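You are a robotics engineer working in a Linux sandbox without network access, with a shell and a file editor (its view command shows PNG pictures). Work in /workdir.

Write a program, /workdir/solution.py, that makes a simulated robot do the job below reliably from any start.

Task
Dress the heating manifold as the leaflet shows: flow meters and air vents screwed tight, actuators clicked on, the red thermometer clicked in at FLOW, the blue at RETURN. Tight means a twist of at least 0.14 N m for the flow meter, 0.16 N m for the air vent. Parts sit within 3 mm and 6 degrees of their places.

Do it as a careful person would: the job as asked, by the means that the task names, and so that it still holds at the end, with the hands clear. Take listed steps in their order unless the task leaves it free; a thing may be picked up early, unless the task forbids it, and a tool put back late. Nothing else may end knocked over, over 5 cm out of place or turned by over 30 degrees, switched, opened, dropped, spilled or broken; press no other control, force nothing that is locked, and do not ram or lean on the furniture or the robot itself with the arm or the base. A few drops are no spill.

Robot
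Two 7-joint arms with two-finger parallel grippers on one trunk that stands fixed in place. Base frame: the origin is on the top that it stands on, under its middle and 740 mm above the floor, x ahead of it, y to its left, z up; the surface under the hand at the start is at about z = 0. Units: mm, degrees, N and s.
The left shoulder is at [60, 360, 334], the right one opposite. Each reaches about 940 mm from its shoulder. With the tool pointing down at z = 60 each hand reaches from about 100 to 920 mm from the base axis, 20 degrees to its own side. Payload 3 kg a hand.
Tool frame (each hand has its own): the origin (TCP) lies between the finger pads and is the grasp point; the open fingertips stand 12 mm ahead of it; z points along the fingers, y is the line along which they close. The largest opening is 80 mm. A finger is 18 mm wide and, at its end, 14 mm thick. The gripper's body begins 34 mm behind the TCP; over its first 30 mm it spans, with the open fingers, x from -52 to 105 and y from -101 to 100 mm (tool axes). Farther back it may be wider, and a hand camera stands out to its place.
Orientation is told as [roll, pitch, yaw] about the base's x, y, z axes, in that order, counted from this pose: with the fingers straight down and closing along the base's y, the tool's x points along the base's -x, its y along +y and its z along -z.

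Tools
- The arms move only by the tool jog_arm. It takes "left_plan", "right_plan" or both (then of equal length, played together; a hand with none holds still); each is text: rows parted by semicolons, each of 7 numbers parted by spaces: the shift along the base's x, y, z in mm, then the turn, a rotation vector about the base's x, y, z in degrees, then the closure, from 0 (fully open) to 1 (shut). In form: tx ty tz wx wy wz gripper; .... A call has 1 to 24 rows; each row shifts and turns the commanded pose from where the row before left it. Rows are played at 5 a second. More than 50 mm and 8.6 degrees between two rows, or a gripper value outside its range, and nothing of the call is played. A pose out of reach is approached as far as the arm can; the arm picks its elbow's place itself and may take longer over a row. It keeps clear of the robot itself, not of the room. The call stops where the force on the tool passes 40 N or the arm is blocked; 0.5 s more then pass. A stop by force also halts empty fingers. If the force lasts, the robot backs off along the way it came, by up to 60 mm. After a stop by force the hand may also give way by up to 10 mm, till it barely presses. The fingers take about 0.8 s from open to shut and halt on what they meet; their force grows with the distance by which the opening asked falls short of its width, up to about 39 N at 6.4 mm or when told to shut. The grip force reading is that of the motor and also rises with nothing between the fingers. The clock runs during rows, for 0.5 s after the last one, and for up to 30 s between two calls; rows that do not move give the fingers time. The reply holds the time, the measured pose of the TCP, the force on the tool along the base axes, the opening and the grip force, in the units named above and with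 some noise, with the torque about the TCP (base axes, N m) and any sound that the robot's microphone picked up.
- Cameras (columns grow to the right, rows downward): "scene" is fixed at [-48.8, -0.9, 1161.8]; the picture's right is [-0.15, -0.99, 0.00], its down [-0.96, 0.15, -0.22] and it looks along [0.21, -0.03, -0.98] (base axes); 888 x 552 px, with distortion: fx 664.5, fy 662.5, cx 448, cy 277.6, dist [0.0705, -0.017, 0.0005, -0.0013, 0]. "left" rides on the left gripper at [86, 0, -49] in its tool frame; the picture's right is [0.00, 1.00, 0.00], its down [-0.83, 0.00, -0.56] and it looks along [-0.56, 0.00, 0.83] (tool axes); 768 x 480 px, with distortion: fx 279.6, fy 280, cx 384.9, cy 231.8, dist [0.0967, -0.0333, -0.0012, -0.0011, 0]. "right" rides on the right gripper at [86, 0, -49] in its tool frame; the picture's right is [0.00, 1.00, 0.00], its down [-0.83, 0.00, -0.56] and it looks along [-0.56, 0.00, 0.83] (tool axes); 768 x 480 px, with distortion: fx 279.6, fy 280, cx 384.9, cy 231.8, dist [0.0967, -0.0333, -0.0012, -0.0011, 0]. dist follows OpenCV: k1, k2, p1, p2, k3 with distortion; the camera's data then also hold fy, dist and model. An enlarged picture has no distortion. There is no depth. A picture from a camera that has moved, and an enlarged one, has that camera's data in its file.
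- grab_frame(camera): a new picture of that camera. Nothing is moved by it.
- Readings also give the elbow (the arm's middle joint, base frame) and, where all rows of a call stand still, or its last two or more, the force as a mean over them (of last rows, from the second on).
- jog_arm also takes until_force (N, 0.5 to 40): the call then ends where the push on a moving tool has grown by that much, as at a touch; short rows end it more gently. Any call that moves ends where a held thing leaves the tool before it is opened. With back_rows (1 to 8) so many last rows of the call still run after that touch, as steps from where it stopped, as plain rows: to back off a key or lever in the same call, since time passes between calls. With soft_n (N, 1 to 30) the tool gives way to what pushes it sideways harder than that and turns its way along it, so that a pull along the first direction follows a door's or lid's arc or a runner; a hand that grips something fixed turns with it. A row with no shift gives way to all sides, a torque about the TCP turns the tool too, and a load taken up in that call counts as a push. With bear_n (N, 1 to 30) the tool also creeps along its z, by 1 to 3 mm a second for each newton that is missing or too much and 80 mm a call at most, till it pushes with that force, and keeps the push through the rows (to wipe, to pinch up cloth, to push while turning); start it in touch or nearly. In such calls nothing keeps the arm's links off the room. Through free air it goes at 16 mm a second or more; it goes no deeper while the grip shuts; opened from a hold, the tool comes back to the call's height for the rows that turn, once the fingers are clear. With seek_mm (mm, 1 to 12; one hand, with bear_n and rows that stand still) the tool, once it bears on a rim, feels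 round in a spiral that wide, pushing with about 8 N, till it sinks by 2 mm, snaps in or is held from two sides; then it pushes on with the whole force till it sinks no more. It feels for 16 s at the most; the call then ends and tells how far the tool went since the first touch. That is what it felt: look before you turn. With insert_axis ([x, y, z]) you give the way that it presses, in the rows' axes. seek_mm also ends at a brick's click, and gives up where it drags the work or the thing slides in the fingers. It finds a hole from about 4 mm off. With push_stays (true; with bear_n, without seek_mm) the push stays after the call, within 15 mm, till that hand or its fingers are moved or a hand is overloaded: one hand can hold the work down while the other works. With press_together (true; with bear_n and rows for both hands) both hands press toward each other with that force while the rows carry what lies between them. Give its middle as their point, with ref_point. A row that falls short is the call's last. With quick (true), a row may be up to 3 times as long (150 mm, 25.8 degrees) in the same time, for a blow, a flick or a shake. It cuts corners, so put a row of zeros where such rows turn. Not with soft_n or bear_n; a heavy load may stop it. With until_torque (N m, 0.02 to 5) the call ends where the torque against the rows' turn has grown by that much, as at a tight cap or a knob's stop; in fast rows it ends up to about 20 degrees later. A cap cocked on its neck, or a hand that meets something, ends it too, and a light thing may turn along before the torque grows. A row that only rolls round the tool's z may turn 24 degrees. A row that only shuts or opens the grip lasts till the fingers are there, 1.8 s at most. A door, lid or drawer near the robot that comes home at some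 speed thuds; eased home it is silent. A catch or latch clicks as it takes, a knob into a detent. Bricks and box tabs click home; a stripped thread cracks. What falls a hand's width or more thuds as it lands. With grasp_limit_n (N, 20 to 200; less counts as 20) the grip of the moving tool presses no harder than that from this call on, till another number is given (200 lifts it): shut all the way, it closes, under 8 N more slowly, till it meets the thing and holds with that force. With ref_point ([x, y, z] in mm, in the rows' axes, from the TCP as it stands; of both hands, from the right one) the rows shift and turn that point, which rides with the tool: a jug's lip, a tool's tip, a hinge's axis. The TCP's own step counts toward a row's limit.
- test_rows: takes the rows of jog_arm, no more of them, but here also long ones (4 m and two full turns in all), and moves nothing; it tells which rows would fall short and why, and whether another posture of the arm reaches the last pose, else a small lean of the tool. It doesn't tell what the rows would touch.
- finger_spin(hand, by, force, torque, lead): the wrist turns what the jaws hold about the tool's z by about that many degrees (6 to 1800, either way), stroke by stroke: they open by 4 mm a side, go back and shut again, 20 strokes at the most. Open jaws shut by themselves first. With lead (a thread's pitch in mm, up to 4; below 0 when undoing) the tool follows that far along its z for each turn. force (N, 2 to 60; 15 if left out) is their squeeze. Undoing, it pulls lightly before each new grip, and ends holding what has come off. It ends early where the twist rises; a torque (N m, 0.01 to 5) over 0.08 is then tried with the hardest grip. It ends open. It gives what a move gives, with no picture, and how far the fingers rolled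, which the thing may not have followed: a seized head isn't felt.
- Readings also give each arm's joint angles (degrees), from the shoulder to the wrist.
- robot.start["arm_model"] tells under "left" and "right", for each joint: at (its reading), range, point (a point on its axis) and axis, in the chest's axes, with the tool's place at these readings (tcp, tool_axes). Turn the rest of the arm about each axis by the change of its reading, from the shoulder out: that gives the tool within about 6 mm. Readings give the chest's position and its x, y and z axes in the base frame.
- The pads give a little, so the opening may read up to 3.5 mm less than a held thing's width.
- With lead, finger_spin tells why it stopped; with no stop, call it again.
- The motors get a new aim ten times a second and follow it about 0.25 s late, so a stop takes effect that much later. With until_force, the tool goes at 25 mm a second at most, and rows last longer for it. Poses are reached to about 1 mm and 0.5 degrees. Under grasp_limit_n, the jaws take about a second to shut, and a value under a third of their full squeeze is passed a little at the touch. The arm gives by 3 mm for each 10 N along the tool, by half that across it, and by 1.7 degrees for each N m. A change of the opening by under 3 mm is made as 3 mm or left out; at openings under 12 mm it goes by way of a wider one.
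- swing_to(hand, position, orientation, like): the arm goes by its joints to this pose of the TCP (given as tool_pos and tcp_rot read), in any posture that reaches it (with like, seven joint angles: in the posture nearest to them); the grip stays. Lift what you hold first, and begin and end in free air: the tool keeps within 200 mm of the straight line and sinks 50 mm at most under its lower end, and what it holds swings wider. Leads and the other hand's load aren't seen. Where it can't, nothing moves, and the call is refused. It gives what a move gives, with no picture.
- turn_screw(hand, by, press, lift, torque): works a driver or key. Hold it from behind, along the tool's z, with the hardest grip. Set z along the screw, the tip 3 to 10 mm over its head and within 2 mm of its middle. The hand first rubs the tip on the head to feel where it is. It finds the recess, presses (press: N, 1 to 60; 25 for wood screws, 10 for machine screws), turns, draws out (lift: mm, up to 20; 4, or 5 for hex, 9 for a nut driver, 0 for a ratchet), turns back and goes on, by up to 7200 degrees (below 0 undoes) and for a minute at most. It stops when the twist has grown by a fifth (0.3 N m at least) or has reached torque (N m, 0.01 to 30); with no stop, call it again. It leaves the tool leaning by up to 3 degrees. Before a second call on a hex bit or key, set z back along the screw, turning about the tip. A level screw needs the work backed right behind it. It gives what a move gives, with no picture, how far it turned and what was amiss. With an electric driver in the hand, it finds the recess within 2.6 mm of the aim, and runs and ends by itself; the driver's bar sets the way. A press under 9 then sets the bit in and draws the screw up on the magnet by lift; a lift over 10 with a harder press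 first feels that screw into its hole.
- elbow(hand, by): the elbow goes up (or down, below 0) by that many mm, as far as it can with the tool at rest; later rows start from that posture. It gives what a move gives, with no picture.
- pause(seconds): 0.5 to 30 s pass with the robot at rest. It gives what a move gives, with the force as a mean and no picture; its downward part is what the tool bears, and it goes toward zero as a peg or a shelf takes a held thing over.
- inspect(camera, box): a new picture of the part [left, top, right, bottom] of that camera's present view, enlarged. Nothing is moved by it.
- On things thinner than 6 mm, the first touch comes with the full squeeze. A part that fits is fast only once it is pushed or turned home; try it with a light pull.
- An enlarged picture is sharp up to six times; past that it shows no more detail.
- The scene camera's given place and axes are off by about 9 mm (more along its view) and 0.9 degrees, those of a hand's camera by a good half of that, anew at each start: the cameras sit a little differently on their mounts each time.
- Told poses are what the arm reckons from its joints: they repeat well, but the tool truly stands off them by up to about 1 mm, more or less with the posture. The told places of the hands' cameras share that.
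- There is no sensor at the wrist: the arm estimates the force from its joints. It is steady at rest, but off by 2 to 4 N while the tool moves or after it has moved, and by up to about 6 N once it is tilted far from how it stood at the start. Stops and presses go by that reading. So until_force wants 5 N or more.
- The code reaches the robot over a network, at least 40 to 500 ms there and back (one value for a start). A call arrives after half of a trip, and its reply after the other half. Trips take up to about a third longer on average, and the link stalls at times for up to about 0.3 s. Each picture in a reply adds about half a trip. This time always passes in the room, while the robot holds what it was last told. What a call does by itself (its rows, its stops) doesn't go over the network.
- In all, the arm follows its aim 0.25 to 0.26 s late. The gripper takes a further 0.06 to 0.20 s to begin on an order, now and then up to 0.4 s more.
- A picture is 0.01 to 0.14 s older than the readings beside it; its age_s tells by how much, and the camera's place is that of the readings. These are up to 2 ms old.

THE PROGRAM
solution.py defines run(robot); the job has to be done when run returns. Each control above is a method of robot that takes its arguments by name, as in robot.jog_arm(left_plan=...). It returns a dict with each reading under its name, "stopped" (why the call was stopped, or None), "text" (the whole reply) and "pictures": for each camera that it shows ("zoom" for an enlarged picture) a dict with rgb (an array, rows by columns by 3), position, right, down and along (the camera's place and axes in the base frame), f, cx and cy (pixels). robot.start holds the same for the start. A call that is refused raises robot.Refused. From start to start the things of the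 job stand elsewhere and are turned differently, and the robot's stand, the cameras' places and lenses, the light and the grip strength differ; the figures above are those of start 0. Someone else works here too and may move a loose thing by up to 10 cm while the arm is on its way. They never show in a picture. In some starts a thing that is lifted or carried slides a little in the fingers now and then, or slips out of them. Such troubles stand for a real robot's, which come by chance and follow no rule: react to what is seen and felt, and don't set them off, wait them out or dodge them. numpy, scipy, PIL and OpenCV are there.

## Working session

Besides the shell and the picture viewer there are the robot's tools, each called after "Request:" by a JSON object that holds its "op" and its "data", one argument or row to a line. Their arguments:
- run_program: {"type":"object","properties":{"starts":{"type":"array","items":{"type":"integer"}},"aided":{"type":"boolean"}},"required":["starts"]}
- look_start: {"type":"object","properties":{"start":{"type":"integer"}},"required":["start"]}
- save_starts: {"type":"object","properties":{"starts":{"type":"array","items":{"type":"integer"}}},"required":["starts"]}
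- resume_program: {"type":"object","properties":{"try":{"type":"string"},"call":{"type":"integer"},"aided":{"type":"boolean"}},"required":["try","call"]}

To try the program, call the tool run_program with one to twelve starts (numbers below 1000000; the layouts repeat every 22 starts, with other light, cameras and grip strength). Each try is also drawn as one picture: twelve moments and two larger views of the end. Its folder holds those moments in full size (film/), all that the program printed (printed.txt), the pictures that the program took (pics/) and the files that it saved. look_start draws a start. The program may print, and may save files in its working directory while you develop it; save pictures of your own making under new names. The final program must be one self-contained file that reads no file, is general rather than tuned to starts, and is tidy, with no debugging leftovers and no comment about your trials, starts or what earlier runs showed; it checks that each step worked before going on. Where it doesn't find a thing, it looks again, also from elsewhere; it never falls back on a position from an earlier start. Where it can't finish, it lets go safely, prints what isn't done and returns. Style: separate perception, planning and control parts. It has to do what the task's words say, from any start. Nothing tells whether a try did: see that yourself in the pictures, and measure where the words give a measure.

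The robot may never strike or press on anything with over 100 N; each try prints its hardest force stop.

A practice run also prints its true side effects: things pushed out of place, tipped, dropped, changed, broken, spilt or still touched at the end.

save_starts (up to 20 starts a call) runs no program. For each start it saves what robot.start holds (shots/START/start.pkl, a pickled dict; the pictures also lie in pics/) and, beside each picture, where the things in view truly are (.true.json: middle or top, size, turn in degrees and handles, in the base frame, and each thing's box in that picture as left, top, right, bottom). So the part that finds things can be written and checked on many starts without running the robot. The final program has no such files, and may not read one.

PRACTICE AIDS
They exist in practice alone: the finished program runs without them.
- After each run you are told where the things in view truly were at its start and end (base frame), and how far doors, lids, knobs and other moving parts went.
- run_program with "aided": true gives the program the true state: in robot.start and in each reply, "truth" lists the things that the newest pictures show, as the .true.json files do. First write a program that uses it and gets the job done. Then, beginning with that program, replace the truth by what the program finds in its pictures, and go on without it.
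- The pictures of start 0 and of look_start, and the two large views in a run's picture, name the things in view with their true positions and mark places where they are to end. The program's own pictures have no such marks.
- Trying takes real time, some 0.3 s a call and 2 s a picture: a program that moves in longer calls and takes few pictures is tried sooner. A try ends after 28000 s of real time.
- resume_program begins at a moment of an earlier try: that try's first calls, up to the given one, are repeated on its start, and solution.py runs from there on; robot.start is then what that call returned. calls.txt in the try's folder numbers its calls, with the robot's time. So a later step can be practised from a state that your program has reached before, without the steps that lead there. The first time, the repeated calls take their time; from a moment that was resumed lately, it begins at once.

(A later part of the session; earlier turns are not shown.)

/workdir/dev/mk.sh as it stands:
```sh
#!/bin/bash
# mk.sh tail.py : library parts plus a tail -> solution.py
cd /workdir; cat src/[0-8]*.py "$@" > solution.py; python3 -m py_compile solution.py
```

```bash
cd /workdir; awk '{n=substr($1,2)+0} n<=75' runs/046_start58/log.txt | cut -c1-230; grep -E "stopped|REFUSED" runs/046_start58/log.txt | cut -c1-200 | tail -20; head -3 runs/046_start58/calls.txt
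```

```text
[1]   swing_to l  t=3 [385.5 388.1 915.4] F [ 1.3 -2.6  4.6] w 79.9 q7 -89.3 T 0.2 
[2]   swing_to r  t=5 [ 270.5 -514.   175.4] F [0.9 0.8 0.9] w 79.9 q7 4.5 T 0.17 
[3] * swing_to r  t=7 [ 144.3 -505.5  149.8] F [ 0.8 -0.4 -0.5] w 79.9 q7 -0.5 T 0.06 the right wrist leant on something, up to 36 N | stopped (right hand): the arm was blocked (hand on something outside); the commanded pose is no
[4]   jog_arm r  t=9 [ 144.4 -505.6  149.8] F [ 0.7 -0.4 -0.6] w 0.0 q7 -0.5 T 0.05 
[6] * swing_to r  t=10 [ 144.3 -505.5  150.2] F [ 0.8 -0.3 -0.7] w 0.0 q7 -0.5 T 0.08 the right wrist leant on something, up to 26 N
[7] * jog_arm r  t=11 [ 144.3 -505.5  150.1] F [ 0.8 -0.3 -0.8] w 0.0 q7 -0.5 T 0.08 the right wrist leant on something, up to 25 N
[9] * swing_to r  t=13 [ 144.6 -507.3  149.8] F [ 0.6 -0.4 -0.9] w 0.0 q7 -0.1 T 0.14 the right wrist leant on something, up to 23 N
[10]   jog_arm r  t=14 [ 144.7 -507.3  149.9] F [ 0.7 -0.5 -0.9] w 0.0 q7 -0.1 T 0.15 
[12]   swing_to r  t=15 [ 144.7 -507.3  149.9] F [ 0.6 -0.4 -0.8] w 0.0 q7 -0.1 T 0.13 
[13]   jog_arm r  t=16 [ 144.7 -507.3  149.8] F [ 0.7 -0.5 -0.8] w 47.0 q7 -0.1 T 0.13 
[15]   swing_to r  t=18 [ 145.1 -507.7  149.6] F [-1.5  1.2 -0.2] w 47.0 q7 -6.0 T 0.02 
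[16]   jog_arm r  t=20 [ 145.  -507.8  149.5] F [-1.5  1.1 -0.1] w 0.0 q7 -6.0 T 0.02 
[18] * swing_to r  t=22 [ 144.7 -483.7  147.7] F [ 0.9 -1.2  0.5] w 0.0 q7 5.9 T -0.02 the right wrist leant on something, up to 82 N | hardest press of base, trunk or arm so far: 50 N | stopped (right hand): the arm was blocked; 
[19] * swing_to r  t=24 [ 145.2 -495.6  149.7] F [-0.2  0.5 -0.5] w 0.0 q7 6.2 T -0.04 the right wrist leant on something, up to 19 N | hardest press of base, trunk or arm so far: 50 N | stopped (right hand): the arm was blocked (
[20] * swing_to r  t=25 [ 145.3 -495.3  150.2] F [-0.1 -0.2 -0.8] w 0.0 q7 6.3 T 0.02 the right wrist leant on something, up to 40 N | hardest press of base, trunk or arm so far: 50 N | stopped (right hand): the arm was blocked (h
[21] * swing_to r  t=26 [ 144.8 -506.9  149.8] F [-1.4  1.4  0.5] w 0.0 q7 -5.9 T 0.08 the right wrist leant on something, up to 10 N | hardest press of base, trunk or arm so far: 50 N
[22] * jog_arm r  t=28 [ 144.7 -507.1  149.7] F [-1.3  1.4  0.4] w 59.4 q7 -5.9 T 0.05 hardest press of base, trunk or arm so far: 50 N
[24] * swing_to r  t=29 [ 144.8 -507.1  200.2] F [ 0.6  1.  -1.6] w 59.4 q7 -8.0 T 0.12 hardest press of base, trunk or arm so far: 50 N
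[25] * swing_to r  t=32 [ 435.1 -293.6  382.5] F [-0.9 -1.2 -0.9] w 59.4 q7 0.0 T 0.04 hardest press of base, trunk or arm so far: 50 N
[26] * swing_to r  t=34 [ 288.8 -378.1  149.2] F [1.3 2.4 0.6] w 59.4 q7 -21.0 T 0.35 hardest press of base, trunk or arm so far: 50 N
[27] * swing_to r  t=35 [ 178.6 -437.8  129.5] F [ 0.5  1.9 -0.5] w 59.4 q7 -33.2 T 0.12 hardest press of base, trunk or arm so far: 50 N
[28] * swing_to r  t=37 [ 139.7 -490.6  173.4] F [ 0.2  2.7 -2.2] w 59.4 q7 -47.8 T 0.05 hardest press of base, trunk or arm so far: 50 N
[28] REFUSED swing_to right [145.01, -507.21, 199.94] [49.1, 80.3, -99.8, 159.5, 41.3, 112.2, -56.1] from [44.8, 65.4, -89.4, 157.0, 35.5, 106.8, -47.8]
[28] REFUSED swing_to right [140.52, -499.41, 186.14] [46.9, 72.9, -94.6, 158.2, 38.4, 109.5, -52.0] from [44.8, 65.4, -89.4, 157.0, 35.5, 106.8, -47.8]
[29] * jog_arm r  t=40 [ 140.9 -499.2  186. ] F [ 0.2  1.  -1.8] w 59.4 q7 -29.3 T 0.09 hardest press of base, trunk or arm so far: 50 N
[29] REFUSED swing_to right [145.01, -507.21, 199.94] [49.1, 80.3, -99.8, 159.5, 41.3, 112.2, -56.1] from [54.8, 41.2, -106.7, 161.2, 24.3, 93.1, -29.3]
[29] REFUSED swing_to right [142.05, -501.78, 199.82] [51.9, 60.8, -103.3, 160.3, 32.8, 102.6, -42.7] from [54.8, 41.2, -106.7, 161.2, 24.3, 93.1, -29.3]
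[29] REFUSED swing_to right [140.81, -500.59, 194.69] [53.4, 51.0, -105.0, 160.8, 28.5, 97.9, -36.0] from [54.8, 41.2, -106.7, 161.2, 24.3, 93.1, -29.3]
[30] * jog_arm r  t=41 [ 140.8 -500.7  194.3] F [ 0.1  0.1 -1.9] w 59.4 q7 -28.6 T -0.06 hardest press of base, trunk or arm so far: 50 N
[30] REFUSED swing_to right [142.05, -501.78, 199.82] [51.9, 60.8, -103.3, 160.3, 32.8, 102.6, -42.7] from [57.7, 41.7, -110.8, 161.6, 23.6, 93.6, -28.6]
[31] * jog_arm r  t=42 [ 142.4 -501.6  199.9] F [-0.9  0.2 -1.6] w 59.4 q7 -28.0 T -0.13 hardest press of base, trunk or arm so far: 50 N
[31] REFUSED swing_to right [145.01, -507.21, 199.94] [49.1, 80.3, -99.8, 159.5, 41.3, 112.2, -56.1] from [60.8, 42.1, -114.4, 162.1, 23.3, 93.5, -28.0]
[31] REFUSED swing_to right [146.27, -502.57, 209.5] [54.9, 61.2, -107.1, 160.8, 32.3, 102.8, -42.1] from [60.8, 42.1, -114.4, 162.1, 23.3, 93.5, -28.0]
[32] * jog_arm r  t=44 [ 146.7 -502.4  209.8] F [-1.2  0.1 -1.9] w 59.4 q7 -29.0 T -0.05 hardest press of base, trunk or arm so far: 50 N
[32] REFUSED swing_to right [145.01, -507.21, 199.94] [49.1, 80.3, -99.8, 159.5, 41.3, 112.2, -56.1] from [63.6, 45.1, -117.2, 162.2, 23.9, 94.9, -29.0]
[33] * jog_arm r  t=45 [ 144.8 -507.6  199.9] F [-0.2  0.7  0.9] w 59.4 q7 -29.7 T 0.08 hardest press of base, trunk or arm so far: 50 N
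[34] * swing_to r  t=47 [ 144.6 -507.4  149.7] F [1.  0.1 0.7] w 59.4 q7 -52.8 T 0.13 hardest press of base, trunk or arm so far: 50 N
[35] * jog_arm r  t=48 [ 145.1 -507.4  150. ] F [1.  0.1 0.7] w 0.0 q7 -52.7 T 0.16 hardest press of base, trunk or arm so far: 50 N
[36] REFUSED swing_to right [144.92, -507.46, 199.94] [49.8, 77.0, -100.7, 159.8, 40.2, 110.0, -53.9] from [48.1, 75.5, -91.0, 160.8, 48.9, 105.0, -52.7]
[37] * jog_arm r  t=51 [ 144.7 -507.3  200.1] F [ 0.5  0.  -0.8] w 0.0 q7 -33.0 T -0.05 hardest press of base, trunk or arm so far: 50 N
[38] * swing_to r  t=53 [ 158.  -460.8  142. ] F [-0.8 -0.8  0.9] w 0.0 q7 -37.2 T -0.15 hardest press of base, trunk or arm so far: 50 N
[39] * swing_to r  t=55 [ 249.1 -399.6  132.3] F [-1.   0.3  0.4] w 0.0 q7 -24.6 T 0.01 hardest press of base, trunk or arm so far: 50 N
[40] * swing_to r  t=56 [ 380.  -338.8  232.8] F [-1.2 -0.1 -1.4] w 0.0 q7 -10.0 T -0.09 hardest press of base, trunk or arm so far: 50 N
[41] * swing_to r  t=58 [ 434.6 -294.4  383.1] F [-0.5 -0.3 -0.6] w 0.0 q7 0.3 T -0.03 hardest press of base, trunk or arm so far: 50 N
[42] * swing_to r  t=60 [ 206.4 -444.9  199.8] F [2.  1.7 0. ] w 0.0 q7 -0.2 T 0.28 hardest press of base, trunk or arm so far: 50 N
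[43] * swing_to r  t=61 [ 207.3 -445.1  149.5] F [-0.6  0.6  0.9] w 0.0 q7 -0.3 T 0.1 hardest press of base, trunk or arm so far: 50 N
[44] * jog_arm r  t=62 [ 207.4 -445.2  150. ] F [-0.4  0.5  1. ] w 0.0 q7 -0.3 T 0.1 hardest press of base, trunk or arm so far: 50 N
[46] * swing_to r  t=63 [ 207.3 -445.2  150. ] F [-0.4  0.5  1. ] w 0.0 q7 -0.3 T 0.1 hardest press of base, trunk or arm so far: 50 N
[47] * jog_arm r  t=64 [ 207.4 -445.2  150. ] F [-0.4  0.6  1. ] w 0.0 q7 -0.3 T 0.09 hardest press of base, trunk or arm so far: 50 N
[49] * swing_to r  t=66 [ 206.8 -444.9  150.1] F [ 0.4  0.4 -0.4] w 0.0 q7 0.3 T 0.18 hardest press of base, trunk or arm so far: 50 N
[50] * jog_arm r  t=67 [ 206.8 -445.   149.9] F [ 0.3  0.4 -0.3] w 0.0 q7 0.3 T 0.18 hardest press of base, trunk or arm so far: 50 N
[52] * swing_to r  t=68 [ 206.8 -445.   149.9] F [ 0.3  0.5 -0.2] w 0.0 q7 0.3 T 0.18 hardest press of base, trunk or arm so far: 50 N
[53] * jog_arm r  t=69 [ 206.8 -445.   149.8] F [ 0.3  0.4 -0.3] w 47.0 q7 0.3 T 0.17 hardest press of base, trunk or arm so far: 50 N
[55] * swing_to r  t=71 [ 207.3 -445.2  149.8] F [-0.4  1.5 -0.8] w 47.0 q7 -6.1 T 0.22 hardest press of base, trunk or arm so far: 50 N
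[56] * jog_arm r  t=72 [ 207.3 -445.2  149.8] F [-0.6  1.4 -0.9] w 0.0 q7 -6.0 T 0.22 hardest press of base, trunk or arm so far: 50 N
[58] * swing_to r  t=74 [ 207.2 -445.3  149.9] F [-1.   1.3 -0.6] w 0.0 q7 6.1 T -0.08 hardest press of base, trunk or arm so far: 50 N
[59] * jog_arm r  t=75 [ 207.1 -445.2  149.8] F [-0.9  1.2 -0.5] w 0.0 q7 6.1 T -0.06 hardest press of base, trunk or arm so far: 50 N
[61] * swing_to r  t=77 [ 207.2 -444.7  150.4] F [-1.3  2.  -0.4] w 0.0 q7 -6.0 T 0.22 hardest press of base, trunk or arm so far: 50 N
[62] * jog_arm r  t=79 [ 207.1 -444.8  150.3] F [-1.3  2.  -0.4] w 59.6 q7 -6.0 T 0.21 hardest press of base, trunk or arm so far: 50 N
[64] * swing_to r  t=80 [ 207.8 -445.4  200.2] F [-0.5  1.1 -2.2] w 59.6 q7 -8.5 T 0.11 hardest press of base, trunk or arm so far: 50 N
[65] * swing_to r  t=82 [ 435.4 -293.8  382.4] F [-1.4 -0.3 -0.8] w 59.6 q7 0.1 T 0.02 hardest press of base, trunk or arm so far: 50 N
[66] * swing_to r  t=84 [ 288.  -333.4  149. ] F [0.5 1.4 0.2] w 59.6 q7 -20.1 T 0.17 hardest press of base, trunk or arm so far: 50 N
[67] * swing_to r  t=85 [ 197.7 -395.7  129.7] F [ 0.3  3.2 -0.8] w 59.6 q7 -33.0 T 0.33 hardest press of base, trunk or arm so far: 50 N
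[68] * swing_to r  t=87 [ 189.7 -440.6  173.2] F [-0.4  2.1 -1.9] w 59.6 q7 -47.8 T 0.12 hardest press of base, trunk or arm so far: 50 N
[68] REFUSED swing_to right [207.23, -444.99, 199.94] [79.1, 80.3, -99.8, 159.5, 41.3, 112.2, -56.1] from [71.5, 65.4, -89.4, 157.1, 35.6, 106.7, -47.8]
[68] REFUSED swing_to right [196.84, -444.53, 185.93] [75.3, 72.9, -94.6, 158.3, 38.4, 109.4, -52.0] from [71.5, 65.4, -89.4, 157.1, 35.6, 106.7, -47.8]
[69] * jog_arm r  t=89 [ 196.7 -444.5  185.9] F [-0.3  0.9 -1.1] w 59.6 q7 -30.8 T 0.07 hardest press of base, trunk or arm so far: 50 N
[69] REFUSED swing_to right [207.23, -444.99, 199.94] [79.1, 80.3, -99.8, 159.5, 41.3, 112.2, -56.1] from [82.7, 43.1, -106.0, 161.3, 25.4, 93.7, -30.8]
[69] REFUSED swing_to right [200.47, -444.05, 199.11] [80.9, 61.7, -102.9, 160.4, 33.3, 102.9, -43.5] from [82.7, 43.1, -106.0, 161.3, 25.4, 93.7, -30.8]
[69] REFUSED swing_to right [198.02, -444.49, 194.14] [81.8, 52.4, -104.5, 160.8, 29.4, 98.3, -37.1] from [82.7, 43.1, -106.0, 161.3, 25.4, 93.7, -30.8]
[70] * jog_arm r  t=91 [ 197.8 -445.   194.3] F [ 0.1  1.  -1.8] w 59.6 q7 -27.0 T 0.04 hardest press of base, trunk or arm so far: 50 N
[70] REFUSED swing_to right [200.47, -444.05, 199.11] [80.9, 61.7, -102.9, 160.4, 33.3, 102.9, -43.5] from [88.2, 39.6, -113.1, 162.0, 22.3, 92.5, -27.0]
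[71] * jog_arm r  t=92 [ 200.8 -444.2  198.7] F [-0.8  1.1 -1.4] w 59.6 q7 -27.7 T 0.09 hardest press of base, trunk or arm so far: 50 N
[71] REFUSED swing_to right [207.23, -444.99, 199.94] [79.1, 80.3, -99.8, 159.5, 41.3, 112.2, -56.1] from [90.1, 41.4, -114.6, 162.2, 22.9, 92.9, -27.7]
[71] REFUSED swing_to right [205.09, -441.93, 209.33] [84.6, 60.9, -107.2, 160.8, 32.1, 102.5, -41.9] from [90.1, 41.4, -114.6, 162.2, 22.9, 92.9, -27.7]
[72] * jog_arm r  t=94 [ 205.3 -441.6  209.5] F [-1.8  0.6 -1.5] w 59.6 q7 -28.9 T 0.03 hardest press of base, trunk or arm so far: 50 N
[72] REFUSED swing_to right [207.23, -444.99, 199.94] [79.1, 80.3, -99.8, 159.5, 41.3, 112.2, -56.1] from [93.5, 44.7, -117.5, 162.3, 23.6, 94.5, -28.9]
[73] * jog_arm r  t=95 [ 206.8 -445.   200.1] F [-1.2  0.1  0.4] w 59.6 q7 -29.7 T -0.04 hardest press of base, trunk or arm so far: 50 N
[74] * swing_to r  t=97 [ 207.3 -444.9  150.2] F [0.3 0.9 0.2] w 59.6 q7 -52.9 T 0.1 hardest press of base, trunk or arm so far: 50 N
[75] * jog_arm r  t=99 [ 207.1 -444.9  149.9] F [0.3 0.8 0.3] w 0.0 q7 -52.9 T 0.12 hardest press of base, trunk or arm so far: 50 N
[68] REFUSED swing_to right [196.84, -444.53, 185.93] [75.3, 72.9, -94.6, 158.3, 38.4, 109.4, -52.0] from [71.5, 65.4, -89.4, 157.1, 35.6, 106.7, -47.8]
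[69] REFUSED swing_to right [207.23, -444.99, 199.94] [79.1, 80.3, -99.8, 159.5, 41.3, 112.2, -56.1] from [82.7, 43.1, -106.0, 161.3, 25.4, 93.7, -30.8]
[69] REFUSED swing_to right [200.47, -444.05, 199.11] [80.9, 61.7, -102.9, 160.4, 33.3, 102.9, -43.5] from [82.7, 43.1, -106.0, 161.3, 25.4, 93.7, -30.8]
[69] REFUSED swing_to right [198.02, -444.49, 194.14] [81.8, 52.4, -104.5, 160.8, 29.4, 98.3, -37.1] from [82.7, 43.1, -106.0, 161.3, 25.4, 93.7, -30.8]
[70] REFUSED swing_to right [200.47, -444.05, 199.11] [80.9, 61.7, -102.9, 160.4, 33.3, 102.9, -43.5] from [88.2, 39.6, -113.1, 162.0, 22.3, 92.5, -27.0]
[71] REFUSED swing_to right [207.23, -444.99, 199.94] [79.1, 80.3, -99.8, 159.5, 41.3, 112.2, -56.1] from [90.1, 41.4, -114.6, 162.2, 22.9, 92.9, -27.7]
[71] REFUSED swing_to right [205.09, -441.93, 209.33] [84.6, 60.9, -107.2, 160.8, 32.1, 102.5, -41.9] from [90.1, 41.4, -114.6, 162.2, 22.9, 92.9, -27.7]
[72] REFUSED swing_to right [207.23, -444.99, 199.94] [79.1, 80.3, -99.8, 159.5, 41.3, 112.2, -56.1] from [93.5, 44.7, -117.5, 162.3, 23.6, 94.5, -28.9]
[107] * swing_to r  t=136 [ 208.2 -351.6  128.7] F [ 1.   2.9 -1.4] w 60.3 q7 44.8 T 0.45 the right forearm leant on something, up to 209 N | hardest press of base, trunk or arm so far: 192 N | stoppe
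[108] * swing_to r  t=140 [ 208.6 -348.2  131.3] F [-0.8  1.9  0. ] w 60.3 q7 45.6 T 0.28 the right forearm leant on something, up to 345 N | hardest press of base, trunk or arm so far: 333 N | stoppe
[109] * swing_to r  t=147 [ 204.9 -339.2  131.4] F [-0.6  0.3 -0.3] w 60.3 q7 44.4 T 0.14 the right forearm leant on something, up to 429 N | hardest press of base, trunk or arm so far: 412 N | stoppe
[110] * swing_to r  t=150 [ 198.5 -333.   131.5] F [-0.6 -0.5 -0.1] w 60.3 q7 43.4 T 0.05 the right forearm leant on something, up to 304 N | hardest press of base, trunk or arm so far: 412 N | stoppe
[111] * swing_to r  t=152 [ 196.7 -328.8  131.7] F [-0.3 -0.3 -0.6] w 60.3 q7 42.8 T 0.13 the right forearm leant on something, up to 258 N | hardest press of base, trunk or arm so far: 412 N | stoppe
[112] * swing_to r  t=156 [ 193.1 -322.8  134. ] F [-0.3  0.9  0.2] w 60.3 q7 42.2 T 0.22 the right forearm leant on something, up to 281 N | hardest press of base, trunk or arm so far: 412 N | stoppe
[113] * swing_to r  t=157 [ 193.2 -323.5  132.3] F [-0.4  1.8  0.3] w 60.3 q7 42.2 T 0.31 the right forearm leant on something, up to 143 N | hardest press of base, trunk or arm so far: 412 N | stoppe
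[169] REFUSED swing_to right [89.52, -192.59, 150.0] [75.8, -2.3, 19.4, 159.8, -12.6, 81.6, -6.4] from [75.0, -0.7, 5.1, 157.6, 0.1, 83.0, -0.2]
[170] REFUSED swing_to right [89.52, -192.59, 150.0] [75.8, -2.3, 19.4, 159.8, -12.6, 81.6, -6.4] from [78.3, -1.8, 9.2, 158.9, -6.2, 82.2, -3.2]
[176] REFUSED swing_to right [89.52, -192.59, 150.0] [75.8, -2.3, 19.4, 159.8, -12.6, 81.6, -6.4] from [65.2, -2.2, -0.2, 159.8, 13.1, 81.7, 5.7]
[177] REFUSED swing_to right [89.52, -192.59, 150.0] [75.8, -2.3, 19.4, 159.8, -12.6, 81.6, -6.4] from [72.0, -2.1, 8.2, 159.7, 0.1, 81.7, -0.1]
[178] REFUSED swing_to right [89.52, -192.59, 150.0] [75.8, -2.3, 19.4, 159.8, -12.6, 81.6, -6.4] from [75.4, -2.4, 12.4, 159.8, -6.3, 81.7, -3.3]
1 3.1 s swing_to
2 5.4 s swing_to
3 7.2 s swing_to
```

View /workdir/runs/046_start58/film.png

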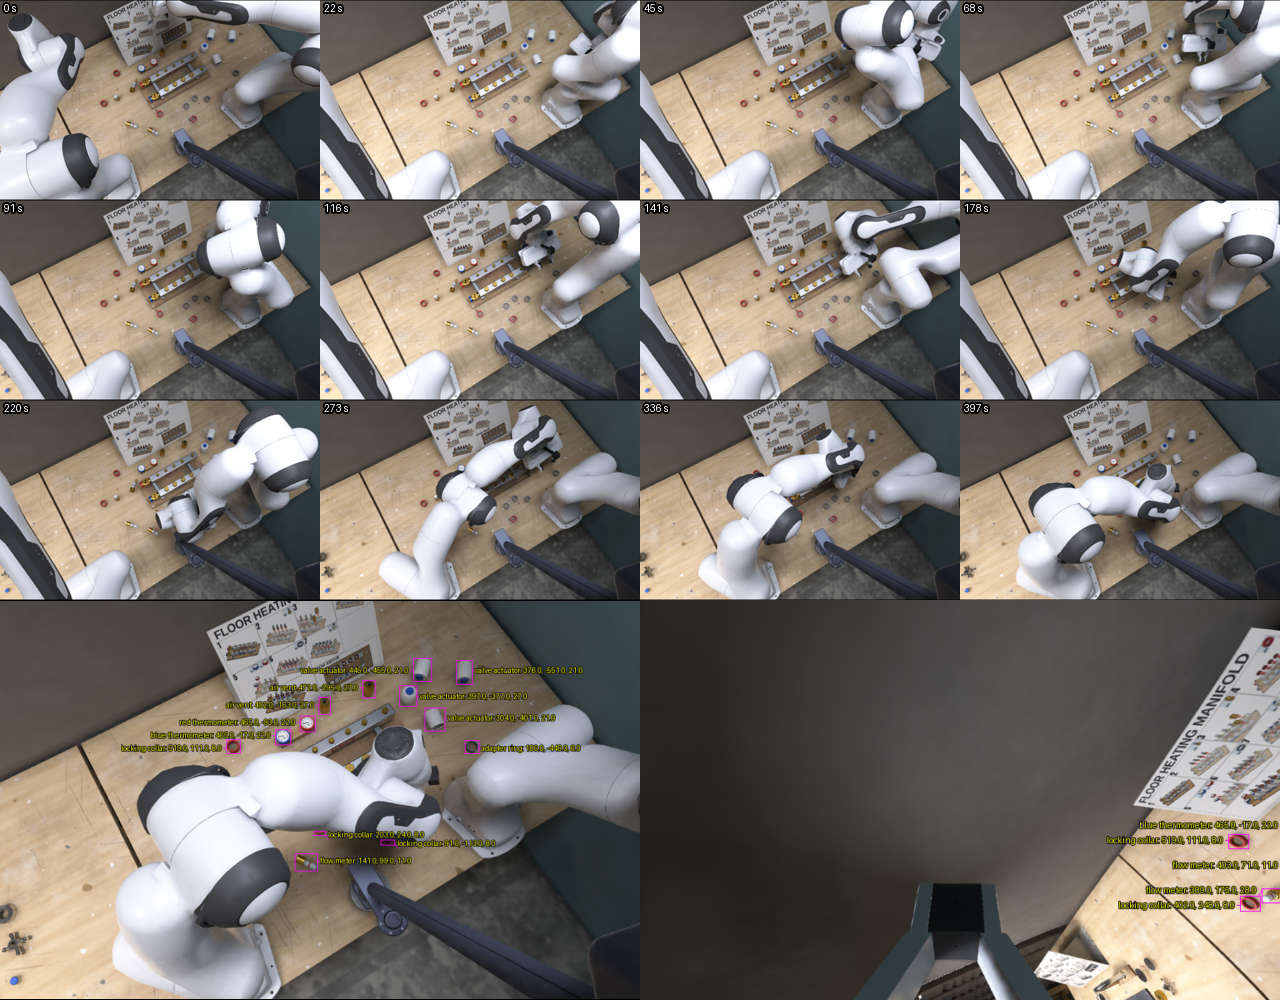

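```bash
cd /workdir; awk '{n=substr($1,2)+0} n>=100&&n<=120' runs/046_start58/log.txt | cut -c1-330; grep -l "leant" runs/*/log.txt; grep -h "leant" runs/0[34][0-4]*/log.txt | cut -c1-200 | head
cat > dev/t_x2.py <<'E'
def run(robot):
    r=robot.start; print({k:v for k,v in r.items() if k.startswith('right') or k=='text'})
E
dev/mk.sh dev/t_x2.py
```

```text
[100] * swing_to r  t=124 [ 230.  -360.   150.2] F [-2.1  1.2 -0.8] w 0.0 q7 -6.0 T 0.13 hardest press of base, trunk or arm so far: 50 N
[101] * jog_arm r  t=126 [ 229.9 -360.1  150.1] F [-1.9  1.3 -0.6] w 60.3 q7 -5.9 T 0.13 hardest press of base, trunk or arm so far: 50 N
[103] * swing_to r  t=128 [ 383.3 -360.1  280.2] F [-1.6  0.7 -1.6] w 60.3 q7 -14.6 T 0.08 hardest press of base, trunk or arm so far: 50 N
[104] * swing_to r  t=129 [ 294.8 -421.1  164.5] F [0.5 2.  2.5] w 60.3 q7 3.9 T 0.24 hardest press of base, trunk or arm so far: 50 N
[105] * swing_to r  t=131 [ 216.4 -411.9  114.1] F [1.  1.8 0.5] w 60.3 q7 18.5 T 0.23 hardest press of base, trunk or arm so far: 50 N
[106] * swing_to r  t=133 [ 190.4 -371.5  109.6] F [-0.8 -0.6 -0.9] w 60.3 q7 33.7 T 0.12 hardest press of base, trunk or arm so far: 50 N
[107] * swing_to r  t=136 [ 208.2 -351.6  128.7] F [ 1.   2.9 -1.4] w 60.3 q7 44.8 T 0.45 the right forearm leant on something, up to 209 N | hardest press of base, trunk or arm so far: 192 N | stopped (right hand): the arm was blocked (forearm on something outside); the commanded pose is now the measured one
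[108] * swing_to r  t=140 [ 208.6 -348.2  131.3] F [-0.8  1.9  0. ] w 60.3 q7 45.6 T 0.28 the right forearm leant on something, up to 345 N | hardest press of base, trunk or arm so far: 333 N | stopped (right hand): the arm was blocked; the commanded pose is now the measured one
[109] * swing_to r  t=147 [ 204.9 -339.2  131.4] F [-0.6  0.3 -0.3] w 60.3 q7 44.4 T 0.14 the right forearm leant on something, up to 429 N | hardest press of base, trunk or arm so far: 412 N | stopped (right hand): the arm was blocked (forearm on something outside); the commanded pose is now the measured one
[110] * swing_to r  t=150 [ 198.5 -333.   131.5] F [-0.6 -0.5 -0.1] w 60.3 q7 43.4 T 0.05 the right forearm leant on something, up to 304 N | hardest press of base, trunk or arm so far: 412 N | stopped (right hand): the arm was blocked (forearm on something outside); the commanded pose is now the measured one
[111] * swing_to r  t=152 [ 196.7 -328.8  131.7] F [-0.3 -0.3 -0.6] w 60.3 q7 42.8 T 0.13 the right forearm leant on something, up to 258 N | hardest press of base, trunk or arm so far: 412 N | stopped (right hand): the arm was blocked (forearm on something outside); the commanded pose is now the measured one
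[112] * swing_to r  t=156 [ 193.1 -322.8  134. ] F [-0.3  0.9  0.2] w 60.3 q7 42.2 T 0.22 the right forearm leant on something, up to 281 N | hardest press of base, trunk or arm so far: 412 N | stopped (right hand): the arm was blocked (forearm on something outside); the commanded pose is now the measured one
[113] * swing_to r  t=157 [ 193.2 -323.5  132.3] F [-0.4  1.8  0.3] w 60.3 q7 42.2 T 0.31 the right forearm leant on something, up to 143 N | hardest press of base, trunk or arm so far: 412 N | stopped (right hand): the arm was blocked; the commanded pose is now the measured one
[114] * swing_to r  t=159 [ 317.5 -490.2  132.6] F [-2.1  1.9 -0.4] w 60.3 q7 45.4 T 0.23 hardest press of base, trunk or arm so far: 412 N
[115] * swing_to r  t=161 [ 252.2 -467.6  142.2] F [-0.1  0.7 -0.6] w 60.3 q7 34.7 T 0.06 hardest press of base, trunk or arm so far: 412 N
[116] * swing_to r  t=162 [ 250.8 -425.   187.9] F [-1.5  0.7 -1.5] w 60.3 q7 17.9 T 0.1 hardest press of base, trunk or arm so far: 412 N
[117] * swing_to r  t=164 [ 271.1 -403.7  212.2] F [-1.8 -0.1 -1.7] w 60.3 q7 14.7 T -0.01 hardest press of base, trunk or arm so far: 412 N
[118] * swing_to r  t=165 [ 298.9 -295.1  270.2] F [-0.3 -0.7 -0.4] w 60.3 q7 -3.9 T -0.02 hardest press of base, trunk or arm so far: 412 N
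[119] * swing_to r  t=167 [ 327.3 -401.3  323.6] F [-0.3  0.4 -0.2] w 60.3 q7 -18.9 T 0.07 hardest press of base, trunk or arm so far: 412 N
[120] * swing_to r  t=169 [ 362.7 -314.4  271.8] F [-1.6 -0.6 -0.3] w 60.3 q7 -32.5 T -0.02 hardest press of base, trunk or arm so far: 412 N
runs/035_start27/log.txt
runs/037_start48/log.txt
runs/044_start55/log.txt
runs/044_start59/log.txt
runs/046_start58/log.txt
[192] * jog_arm r  t=388 [474.3 398.5  77.3] F [ 1.3 -1.3  1.3] w 15.1 q7 -56.1 T 0.16 the right forearm leant on something, up to 19 N | stopped in row 3 (right hand): the arm was blocked; the comman
[193] * jog_arm r  t=389 [475.7 398.5  76.9] F [ 0.7 -1.4  0.7] w 15.1 q7 -55.1 T 0.23 the right forearm leant on something, up to 24 N | stopped in row 2 (right hand): the arm was blocked (forearm on
[585] * jog_arm r {'until_force': 12} t=1304 [427.8 298.3  37.4] F [-4.3  0.1 -1.6] w 31.2 q7 -35.7 T -0.33 the right forearm leant on something, up to 7 N
[586] * jog_arm r  t=1306 [427.6 298.4  37.7] F [-3.6  0.4  0. ] w 46.2 q7 -35.5 T -0.44 the right forearm leant on something, up to 11 N
[587] * jog_arm r  t=1307 [427.4 298.1 100.3] F [-2.4  0.  -0.3] w 46.2 q7 -39.6 T -0.29 the right forearm leant on something, up to 7 N
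```

Request:
{"op": "resume_program", "data": {
  "try": "runs/046_start58",
  "call": 107
}}

```text
start 58: the program ran to its end; ended at 132 s after 0 calls; force stops 0; side effects: pressed on house east wall with the arm or base; picture: runs/047_start58/film.png
truly, at the start (base frame, mm): locking collar middle [402.0, 248.0, 8.0], turned -14.0 degrees; adapter ring middle [168.0, -118.0, 6.0], turned 8.0 degrees; locking collar middle [519.0, 111.0, 8.0], turned -174.0 degrees; adapter ring middle [145.0, -234.0, 6.0], turned 155.0 degrees; locking collar middle [91.0, -113.0, 8.0], turned 34.0 degrees; adapter ring middle [180.0, -179.0, 6.0], turned -1.0 degrees; locking collar middle [203.0, 24.0, 8.0], turned -78.0 degrees; adapter ring middle [186.0, -449.0, 6.0], turned -43.0 degrees; flow meter middle [141.0, 99.0, 11.0], turned -147.0 degrees; valve actuator middle [304.0, -401.0, 21.0], turned 37.0 degrees; flow meter middle [226.0, 177.0, 11.0], turned -138.0 degrees; valve actuator middle [376.0, -551.0, 21.0], turned -167.0 degrees; flow meter middle [403.0, 71.0, 11.0], turned -43.0 degrees; valve actuator middle [397.0, -377.0, 27.0], turned -80.0 degrees; flow meter middle [389.0, 175.0, 28.0], turned -86.0 degrees; valve actuator middle [445.0, -455.0, 21.0], turned -179.0 degrees
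truly, at the end (base frame, mm): locking collar middle [402.0, 248.0, 8.0], turned -14.0 degrees; adapter ring middle [168.0, -118.0, 6.0], turned 8.0 degrees; locking collar middle [519.0, 111.0, 8.0], turned -174.0 degrees; adapter ring middle [145.0, -234.0, 6.0], turned 155.0 degrees; locking collar middle [91.0, -113.0, 8.0], turned 34.0 degrees; adapter ring middle [180.0, -179.0, 6.0], turned -1.0 degrees; locking collar middle [203.0, 24.0, 8.0], turned -78.0 degrees; adapter ring middle [186.0, -449.0, 6.0], turned -43.0 degrees; flow meter middle [141.0, 99.0, 11.0], turned -147.0 degrees; valve actuator middle [304.0, -401.0, 21.0], turned 37.0 degrees; flow meter middle [226.0, 177.0, 11.0], turned -138.0 degrees; valve actuator middle [376.0, -551.0, 21.0], turned -167.0 degrees; flow meter middle [403.0, 71.0, 11.0], turned -43.0 degrees; valve actuator middle [397.0, -377.0, 27.0], turned -80.0 degrees; flow meter middle [389.0, 175.0, 28.0], turned -86.0 degrees; air vent middle [492.0, -163.0, 27.0], turned -95.0 degrees
{'text': 'time: 131.9\nleft_tool_pos: [384.7, 388.5, 915.3]\nleft_tcp_rot: [70.2, -0.1, -85.1]\nleft_wrist_force: [-1.9, 1.1, 4.9]\nleft_torque: [-0.21, -0.15, -0.11]\nleft_grip_width: 79.9\nleft_gripper_force: 0.0\nleft_joint angles: [-3.4, -45.3, -0.6, 100.4, -1.4, 54.7, -89.1]\nleft_elbow: [-105.9, 350.9, 615.0]\nright_tool_pos: [208.0, -353.9, 128.4]\nright_tcp_rot: [6.1, 57.3, 14.4]\nright_wrist_force: [-0.1, -1.1, -3.4]\nright_torque: [-0.32, -0.2, 0.14]\nright_grip_width: 60.3\nright_gripper_force: 0.0\nright_joint angles: [-95.9, 67.4, 81.4, 157.7, -45.1, 104.4, 44.6]\nright_elbow: [110.8, -663.1, 444.0]\nthe right forearm leant on something, up to 211 N\nchest position: [-0.1, -0.4, 334.0]\nchest axes: [[1.0, 0.0, -0.0001], [0.0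, 1.0, 0.0003], [0.0001, -0.0003, 1.0]]\nhardest press of base, trunk or arm so far: 195 N\nstops so far: 5\nstopped (right hand): the arm was blocked; the commanded pose is now the measured one', 'right_tool_pos': [208.0, -353.9, 128.4], 'right_tcp_rot': [6.1, 57.3, 14.4], 'right_wrist_force': [-0.1, -1.1, -3.4], 'right_torque': [-0.32, -0.2, 0.14], 'right_grip_width': 60.3, 'right_gripper_force': 0.0, 'right_joint angles': [-95.9, 67.4, 81.4, 157.7, -45.1, 104.4, 44.6], 'right_elbow': [110.8, -663.1, 444.0]}
```

Request:
{"op": "resume_program", "data": {
  "try": "runs/046_start58",
  "call": 3
}}

```text
start 58: the program ran to its end; ended at 7 s after 0 calls; force stops 0; side effects: none; picture: runs/048_start58/film.png
truly, at the start (base frame, mm): locking collar middle [402.0, 248.0, 8.0], turned -14.0 degrees; adapter ring middle [168.0, -118.0, 6.0], turned 8.0 degrees; locking collar middle [519.0, 111.0, 8.0], turned -174.0 degrees; adapter ring middle [145.0, -234.0, 6.0], turned 155.0 degrees; locking collar middle [91.0, -113.0, 8.0], turned 34.0 degrees; adapter ring middle [180.0, -179.0, 6.0], turned -1.0 degrees; locking collar middle [203.0, 24.0, 8.0], turned -78.0 degrees; adapter ring middle [186.0, -449.0, 6.0], turned -43.0 degrees; flow meter middle [141.0, 99.0, 11.0], turned -147.0 degrees; valve actuator middle [304.0, -401.0, 21.0], turned 37.0 degrees; flow meter middle [226.0, 177.0, 11.0], turned -138.0 degrees; valve actuator middle [376.0, -551.0, 21.0], turned -167.0 degrees; flow meter middle [403.0, 71.0, 11.0], turned -43.0 degrees; valve actuator middle [397.0, -377.0, 27.0], turned -80.0 degrees; flow meter middle [389.0, 175.0, 28.0], turned -86.0 degrees; valve actuator middle [445.0, -455.0, 21.0], turned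 -179.0 degrees
truly, at the end (base frame, mm): locking collar middle [402.0, 248.0, 8.0], turned -14.0 degrees; adapter ring middle [168.0, -118.0, 6.0], turned 8.0 degrees; locking collar middle [519.0, 111.0, 8.0], turned -174.0 degrees; adapter ring middle [145.0, -234.0, 6.0], turned 155.0 degrees; locking collar middle [91.0, -113.0, 8.0], turned 34.0 degrees; adapter ring middle [180.0, -179.0, 6.0], turned -1.0 degrees; locking collar middle [203.0, 24.0, 8.0], turned -78.0 degrees; adapter ring middle [186.0, -449.0, 6.0], turned -43.0 degrees; flow meter middle [141.0, 99.0, 11.0], turned -147.0 degrees; valve actuator middle [304.0, -401.0, 21.0], turned 37.0 degrees; flow meter middle [226.0, 177.0, 11.0], turned -138.0 degrees; valve actuator middle [376.0, -551.0, 21.0], turned -167.0 degrees; flow meter middle [403.0, 71.0, 11.0], turned -43.0 degrees; valve actuator middle [397.0, -377.0, 27.0], turned -80.0 degrees; flow meter middle [389.0, 175.0, 28.0], turned -86.0 degrees; valve actuator middle [445.0, -455.0, 21.0], turned -179.0 degrees
{'text': 'time: 7.2\nleft_tool_pos: [385.1, 388.3, 915.6]\nleft_tcp_rot: [70.1, -0.1, -85.1]\nleft_wrist_force: [0.4, -1.3, 3.8]\nleft_torque: [-0.3, -0.18, 0.12]\nleft_grip_width: 79.9\nleft_gripper_force: 0.0\nleft_joint angles: [-3.5, -45.1, -0.5, 100.2, -1.3, 54.9, -89.2]\nleft_elbow: [-104.9, 350.9, 615.0]\nright_tool_pos: [144.6, -505.6, 149.9]\nright_tcp_rot: [0.8, 70.1, -59.5]\nright_wrist_force: [0.8, -0.4, -0.5]\nright_torque: [-0.25, 0.05, 0.06]\nright_grip_width: 79.9\nright_gripper_force: 0.0\nright_joint angles: [-57.7, 7.8, -2.3, 152.3, 0.4, 90.1, -0.5]\nright_elbow: [123.8, -467.1, 636.0]\nthe right wrist leant on something, up to 36 N\nchest position: [-0.1, -0.2, 334.0]\nchest axes: [[1.0, -0.0001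, 0.0], [0.0001, 1.0, 0.0], [0.0, 0.0, 1.0]]\nstops so far: 1\nstopped (right hand): the arm was blocked (hand on something outside); the commanded pose is now the measured one', 'right_tool_pos': [144.6, -505.6, 149.9], 'right_tcp_rot': [0.8, 70.1, -59.5], 'right_wrist_force': [0.8, -0.4, -0.5], 'right_torque': [-0.25, 0.05, 0.06], 'right_grip_width': 79.9, 'right_gripper_force': 0.0, 'right_joint angles': [-57.7, 7.8, -2.3, 152.3, 0.4, 90.1, -0.5], 'right_elbow': [123.8, -467.1, 636.0]}
```

Request:
{"op": "resume_program", "data": {
  "try": "runs/046_start58",
  "call": 18
}}

```text
start 58: the program ran to its end; ended at 22 s after 0 calls; force stops 0; side effects: none; picture: runs/049_start58/film.png
truly, at the start (base frame, mm): locking collar middle [402.0, 248.0, 8.0], turned -14.0 degrees; adapter ring middle [168.0, -118.0, 6.0], turned 8.0 degrees; locking collar middle [519.0, 111.0, 8.0], turned -174.0 degrees; adapter ring middle [145.0, -234.0, 6.0], turned 155.0 degrees; locking collar middle [91.0, -113.0, 8.0], turned 34.0 degrees; adapter ring middle [180.0, -179.0, 6.0], turned -1.0 degrees; locking collar middle [203.0, 24.0, 8.0], turned -78.0 degrees; adapter ring middle [186.0, -449.0, 6.0], turned -43.0 degrees; flow meter middle [141.0, 99.0, 11.0], turned -147.0 degrees; valve actuator middle [304.0, -401.0, 21.0], turned 37.0 degrees; flow meter middle [226.0, 177.0, 11.0], turned -138.0 degrees; valve actuator middle [376.0, -551.0, 21.0], turned -167.0 degrees; flow meter middle [403.0, 71.0, 11.0], turned -43.0 degrees; valve actuator middle [397.0, -377.0, 27.0], turned -80.0 degrees; flow meter middle [389.0, 175.0, 28.0], turned -86.0 degrees; valve actuator middle [445.0, -455.0, 21.0], turned -179.0 degrees
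truly, at the end (base frame, mm): locking collar middle [402.0, 248.0, 8.0], turned -14.0 degrees; adapter ring middle [168.0, -118.0, 6.0], turned 8.0 degrees; locking collar middle [519.0, 111.0, 8.0], turned -174.0 degrees; adapter ring middle [145.0, -234.0, 6.0], turned 155.0 degrees; locking collar middle [91.0, -113.0, 8.0], turned 34.0 degrees; adapter ring middle [180.0, -179.0, 6.0], turned -1.0 degrees; locking collar middle [203.0, 24.0, 8.0], turned -78.0 degrees; adapter ring middle [186.0, -449.0, 6.0], turned -43.0 degrees; flow meter middle [141.0, 99.0, 11.0], turned -147.0 degrees; valve actuator middle [304.0, -401.0, 21.0], turned 37.0 degrees; flow meter middle [226.0, 177.0, 11.0], turned -138.0 degrees; valve actuator middle [376.0, -551.0, 21.0], turned -167.0 degrees; flow meter middle [403.0, 71.0, 11.0], turned -43.0 degrees; valve actuator middle [397.0, -377.0, 27.0], turned -80.0 degrees; flow meter middle [389.0, 175.0, 28.0], turned -86.0 degrees; valve actuator middle [445.0, -455.0, 21.0], turned -179.0 degrees
{'text': 'time: 22.3\nleft_tool_pos: [385.4, 388.4, 915.2]\nleft_tcp_rot: [70.1, -0.1, -85.1]\nleft_wrist_force: [2.1, 0.2, 3.9]\nleft_torque: [-0.39, -0.09, -0.02]\nleft_grip_width: 79.9\nleft_gripper_force: 0.0\nleft_joint angles: [-3.5, -45.2, -0.5, 100.3, -1.3, 54.8, -89.2]\nleft_elbow: [-105.9, 350.9, 615.0]\nright_tool_pos: [145.0, -483.9, 148.1]\nright_tcp_rot: [-0.8, 60.1, -84.3]\nright_wrist_force: [0.9, -1.2, 0.5]\nright_torque: [-0.28, 0.34, -0.02]\nright_grip_width: 0.0\nright_gripper_force: 32.4\nright_joint angles: [-60.7, -4.2, -9.8, 162.9, 11.0, 80.7, 5.9]\nright_elbow: [75.8, -417.1, 655.0]\nthe right wrist leant on something, up to 82 N\nchest position: [-0.1, -0.2, 334.0]\nchest axes: [[1.0, 0.0, 0.0], [0.0,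 1.0, 0.0], [0.0, 0.0, 1.0]]\nhardest press of base, trunk or arm so far: 50 N\nstops so far: 2\nstopped (right hand): the arm was blocked; the commanded pose is now the measured one', 'right_tool_pos': [145.0, -483.9, 148.1], 'right_tcp_rot': [-0.8, 60.1, -84.3], 'right_wrist_force': [0.9, -1.2, 0.5], 'right_torque': [-0.28, 0.34, -0.02], 'right_grip_width': 0.0, 'right_gripper_force': 32.4, 'right_joint angles': [-60.7, -4.2, -9.8, 162.9, 11.0, 80.7, 5.9], 'right_elbow': [75.8, -417.1, 655.0]}
```

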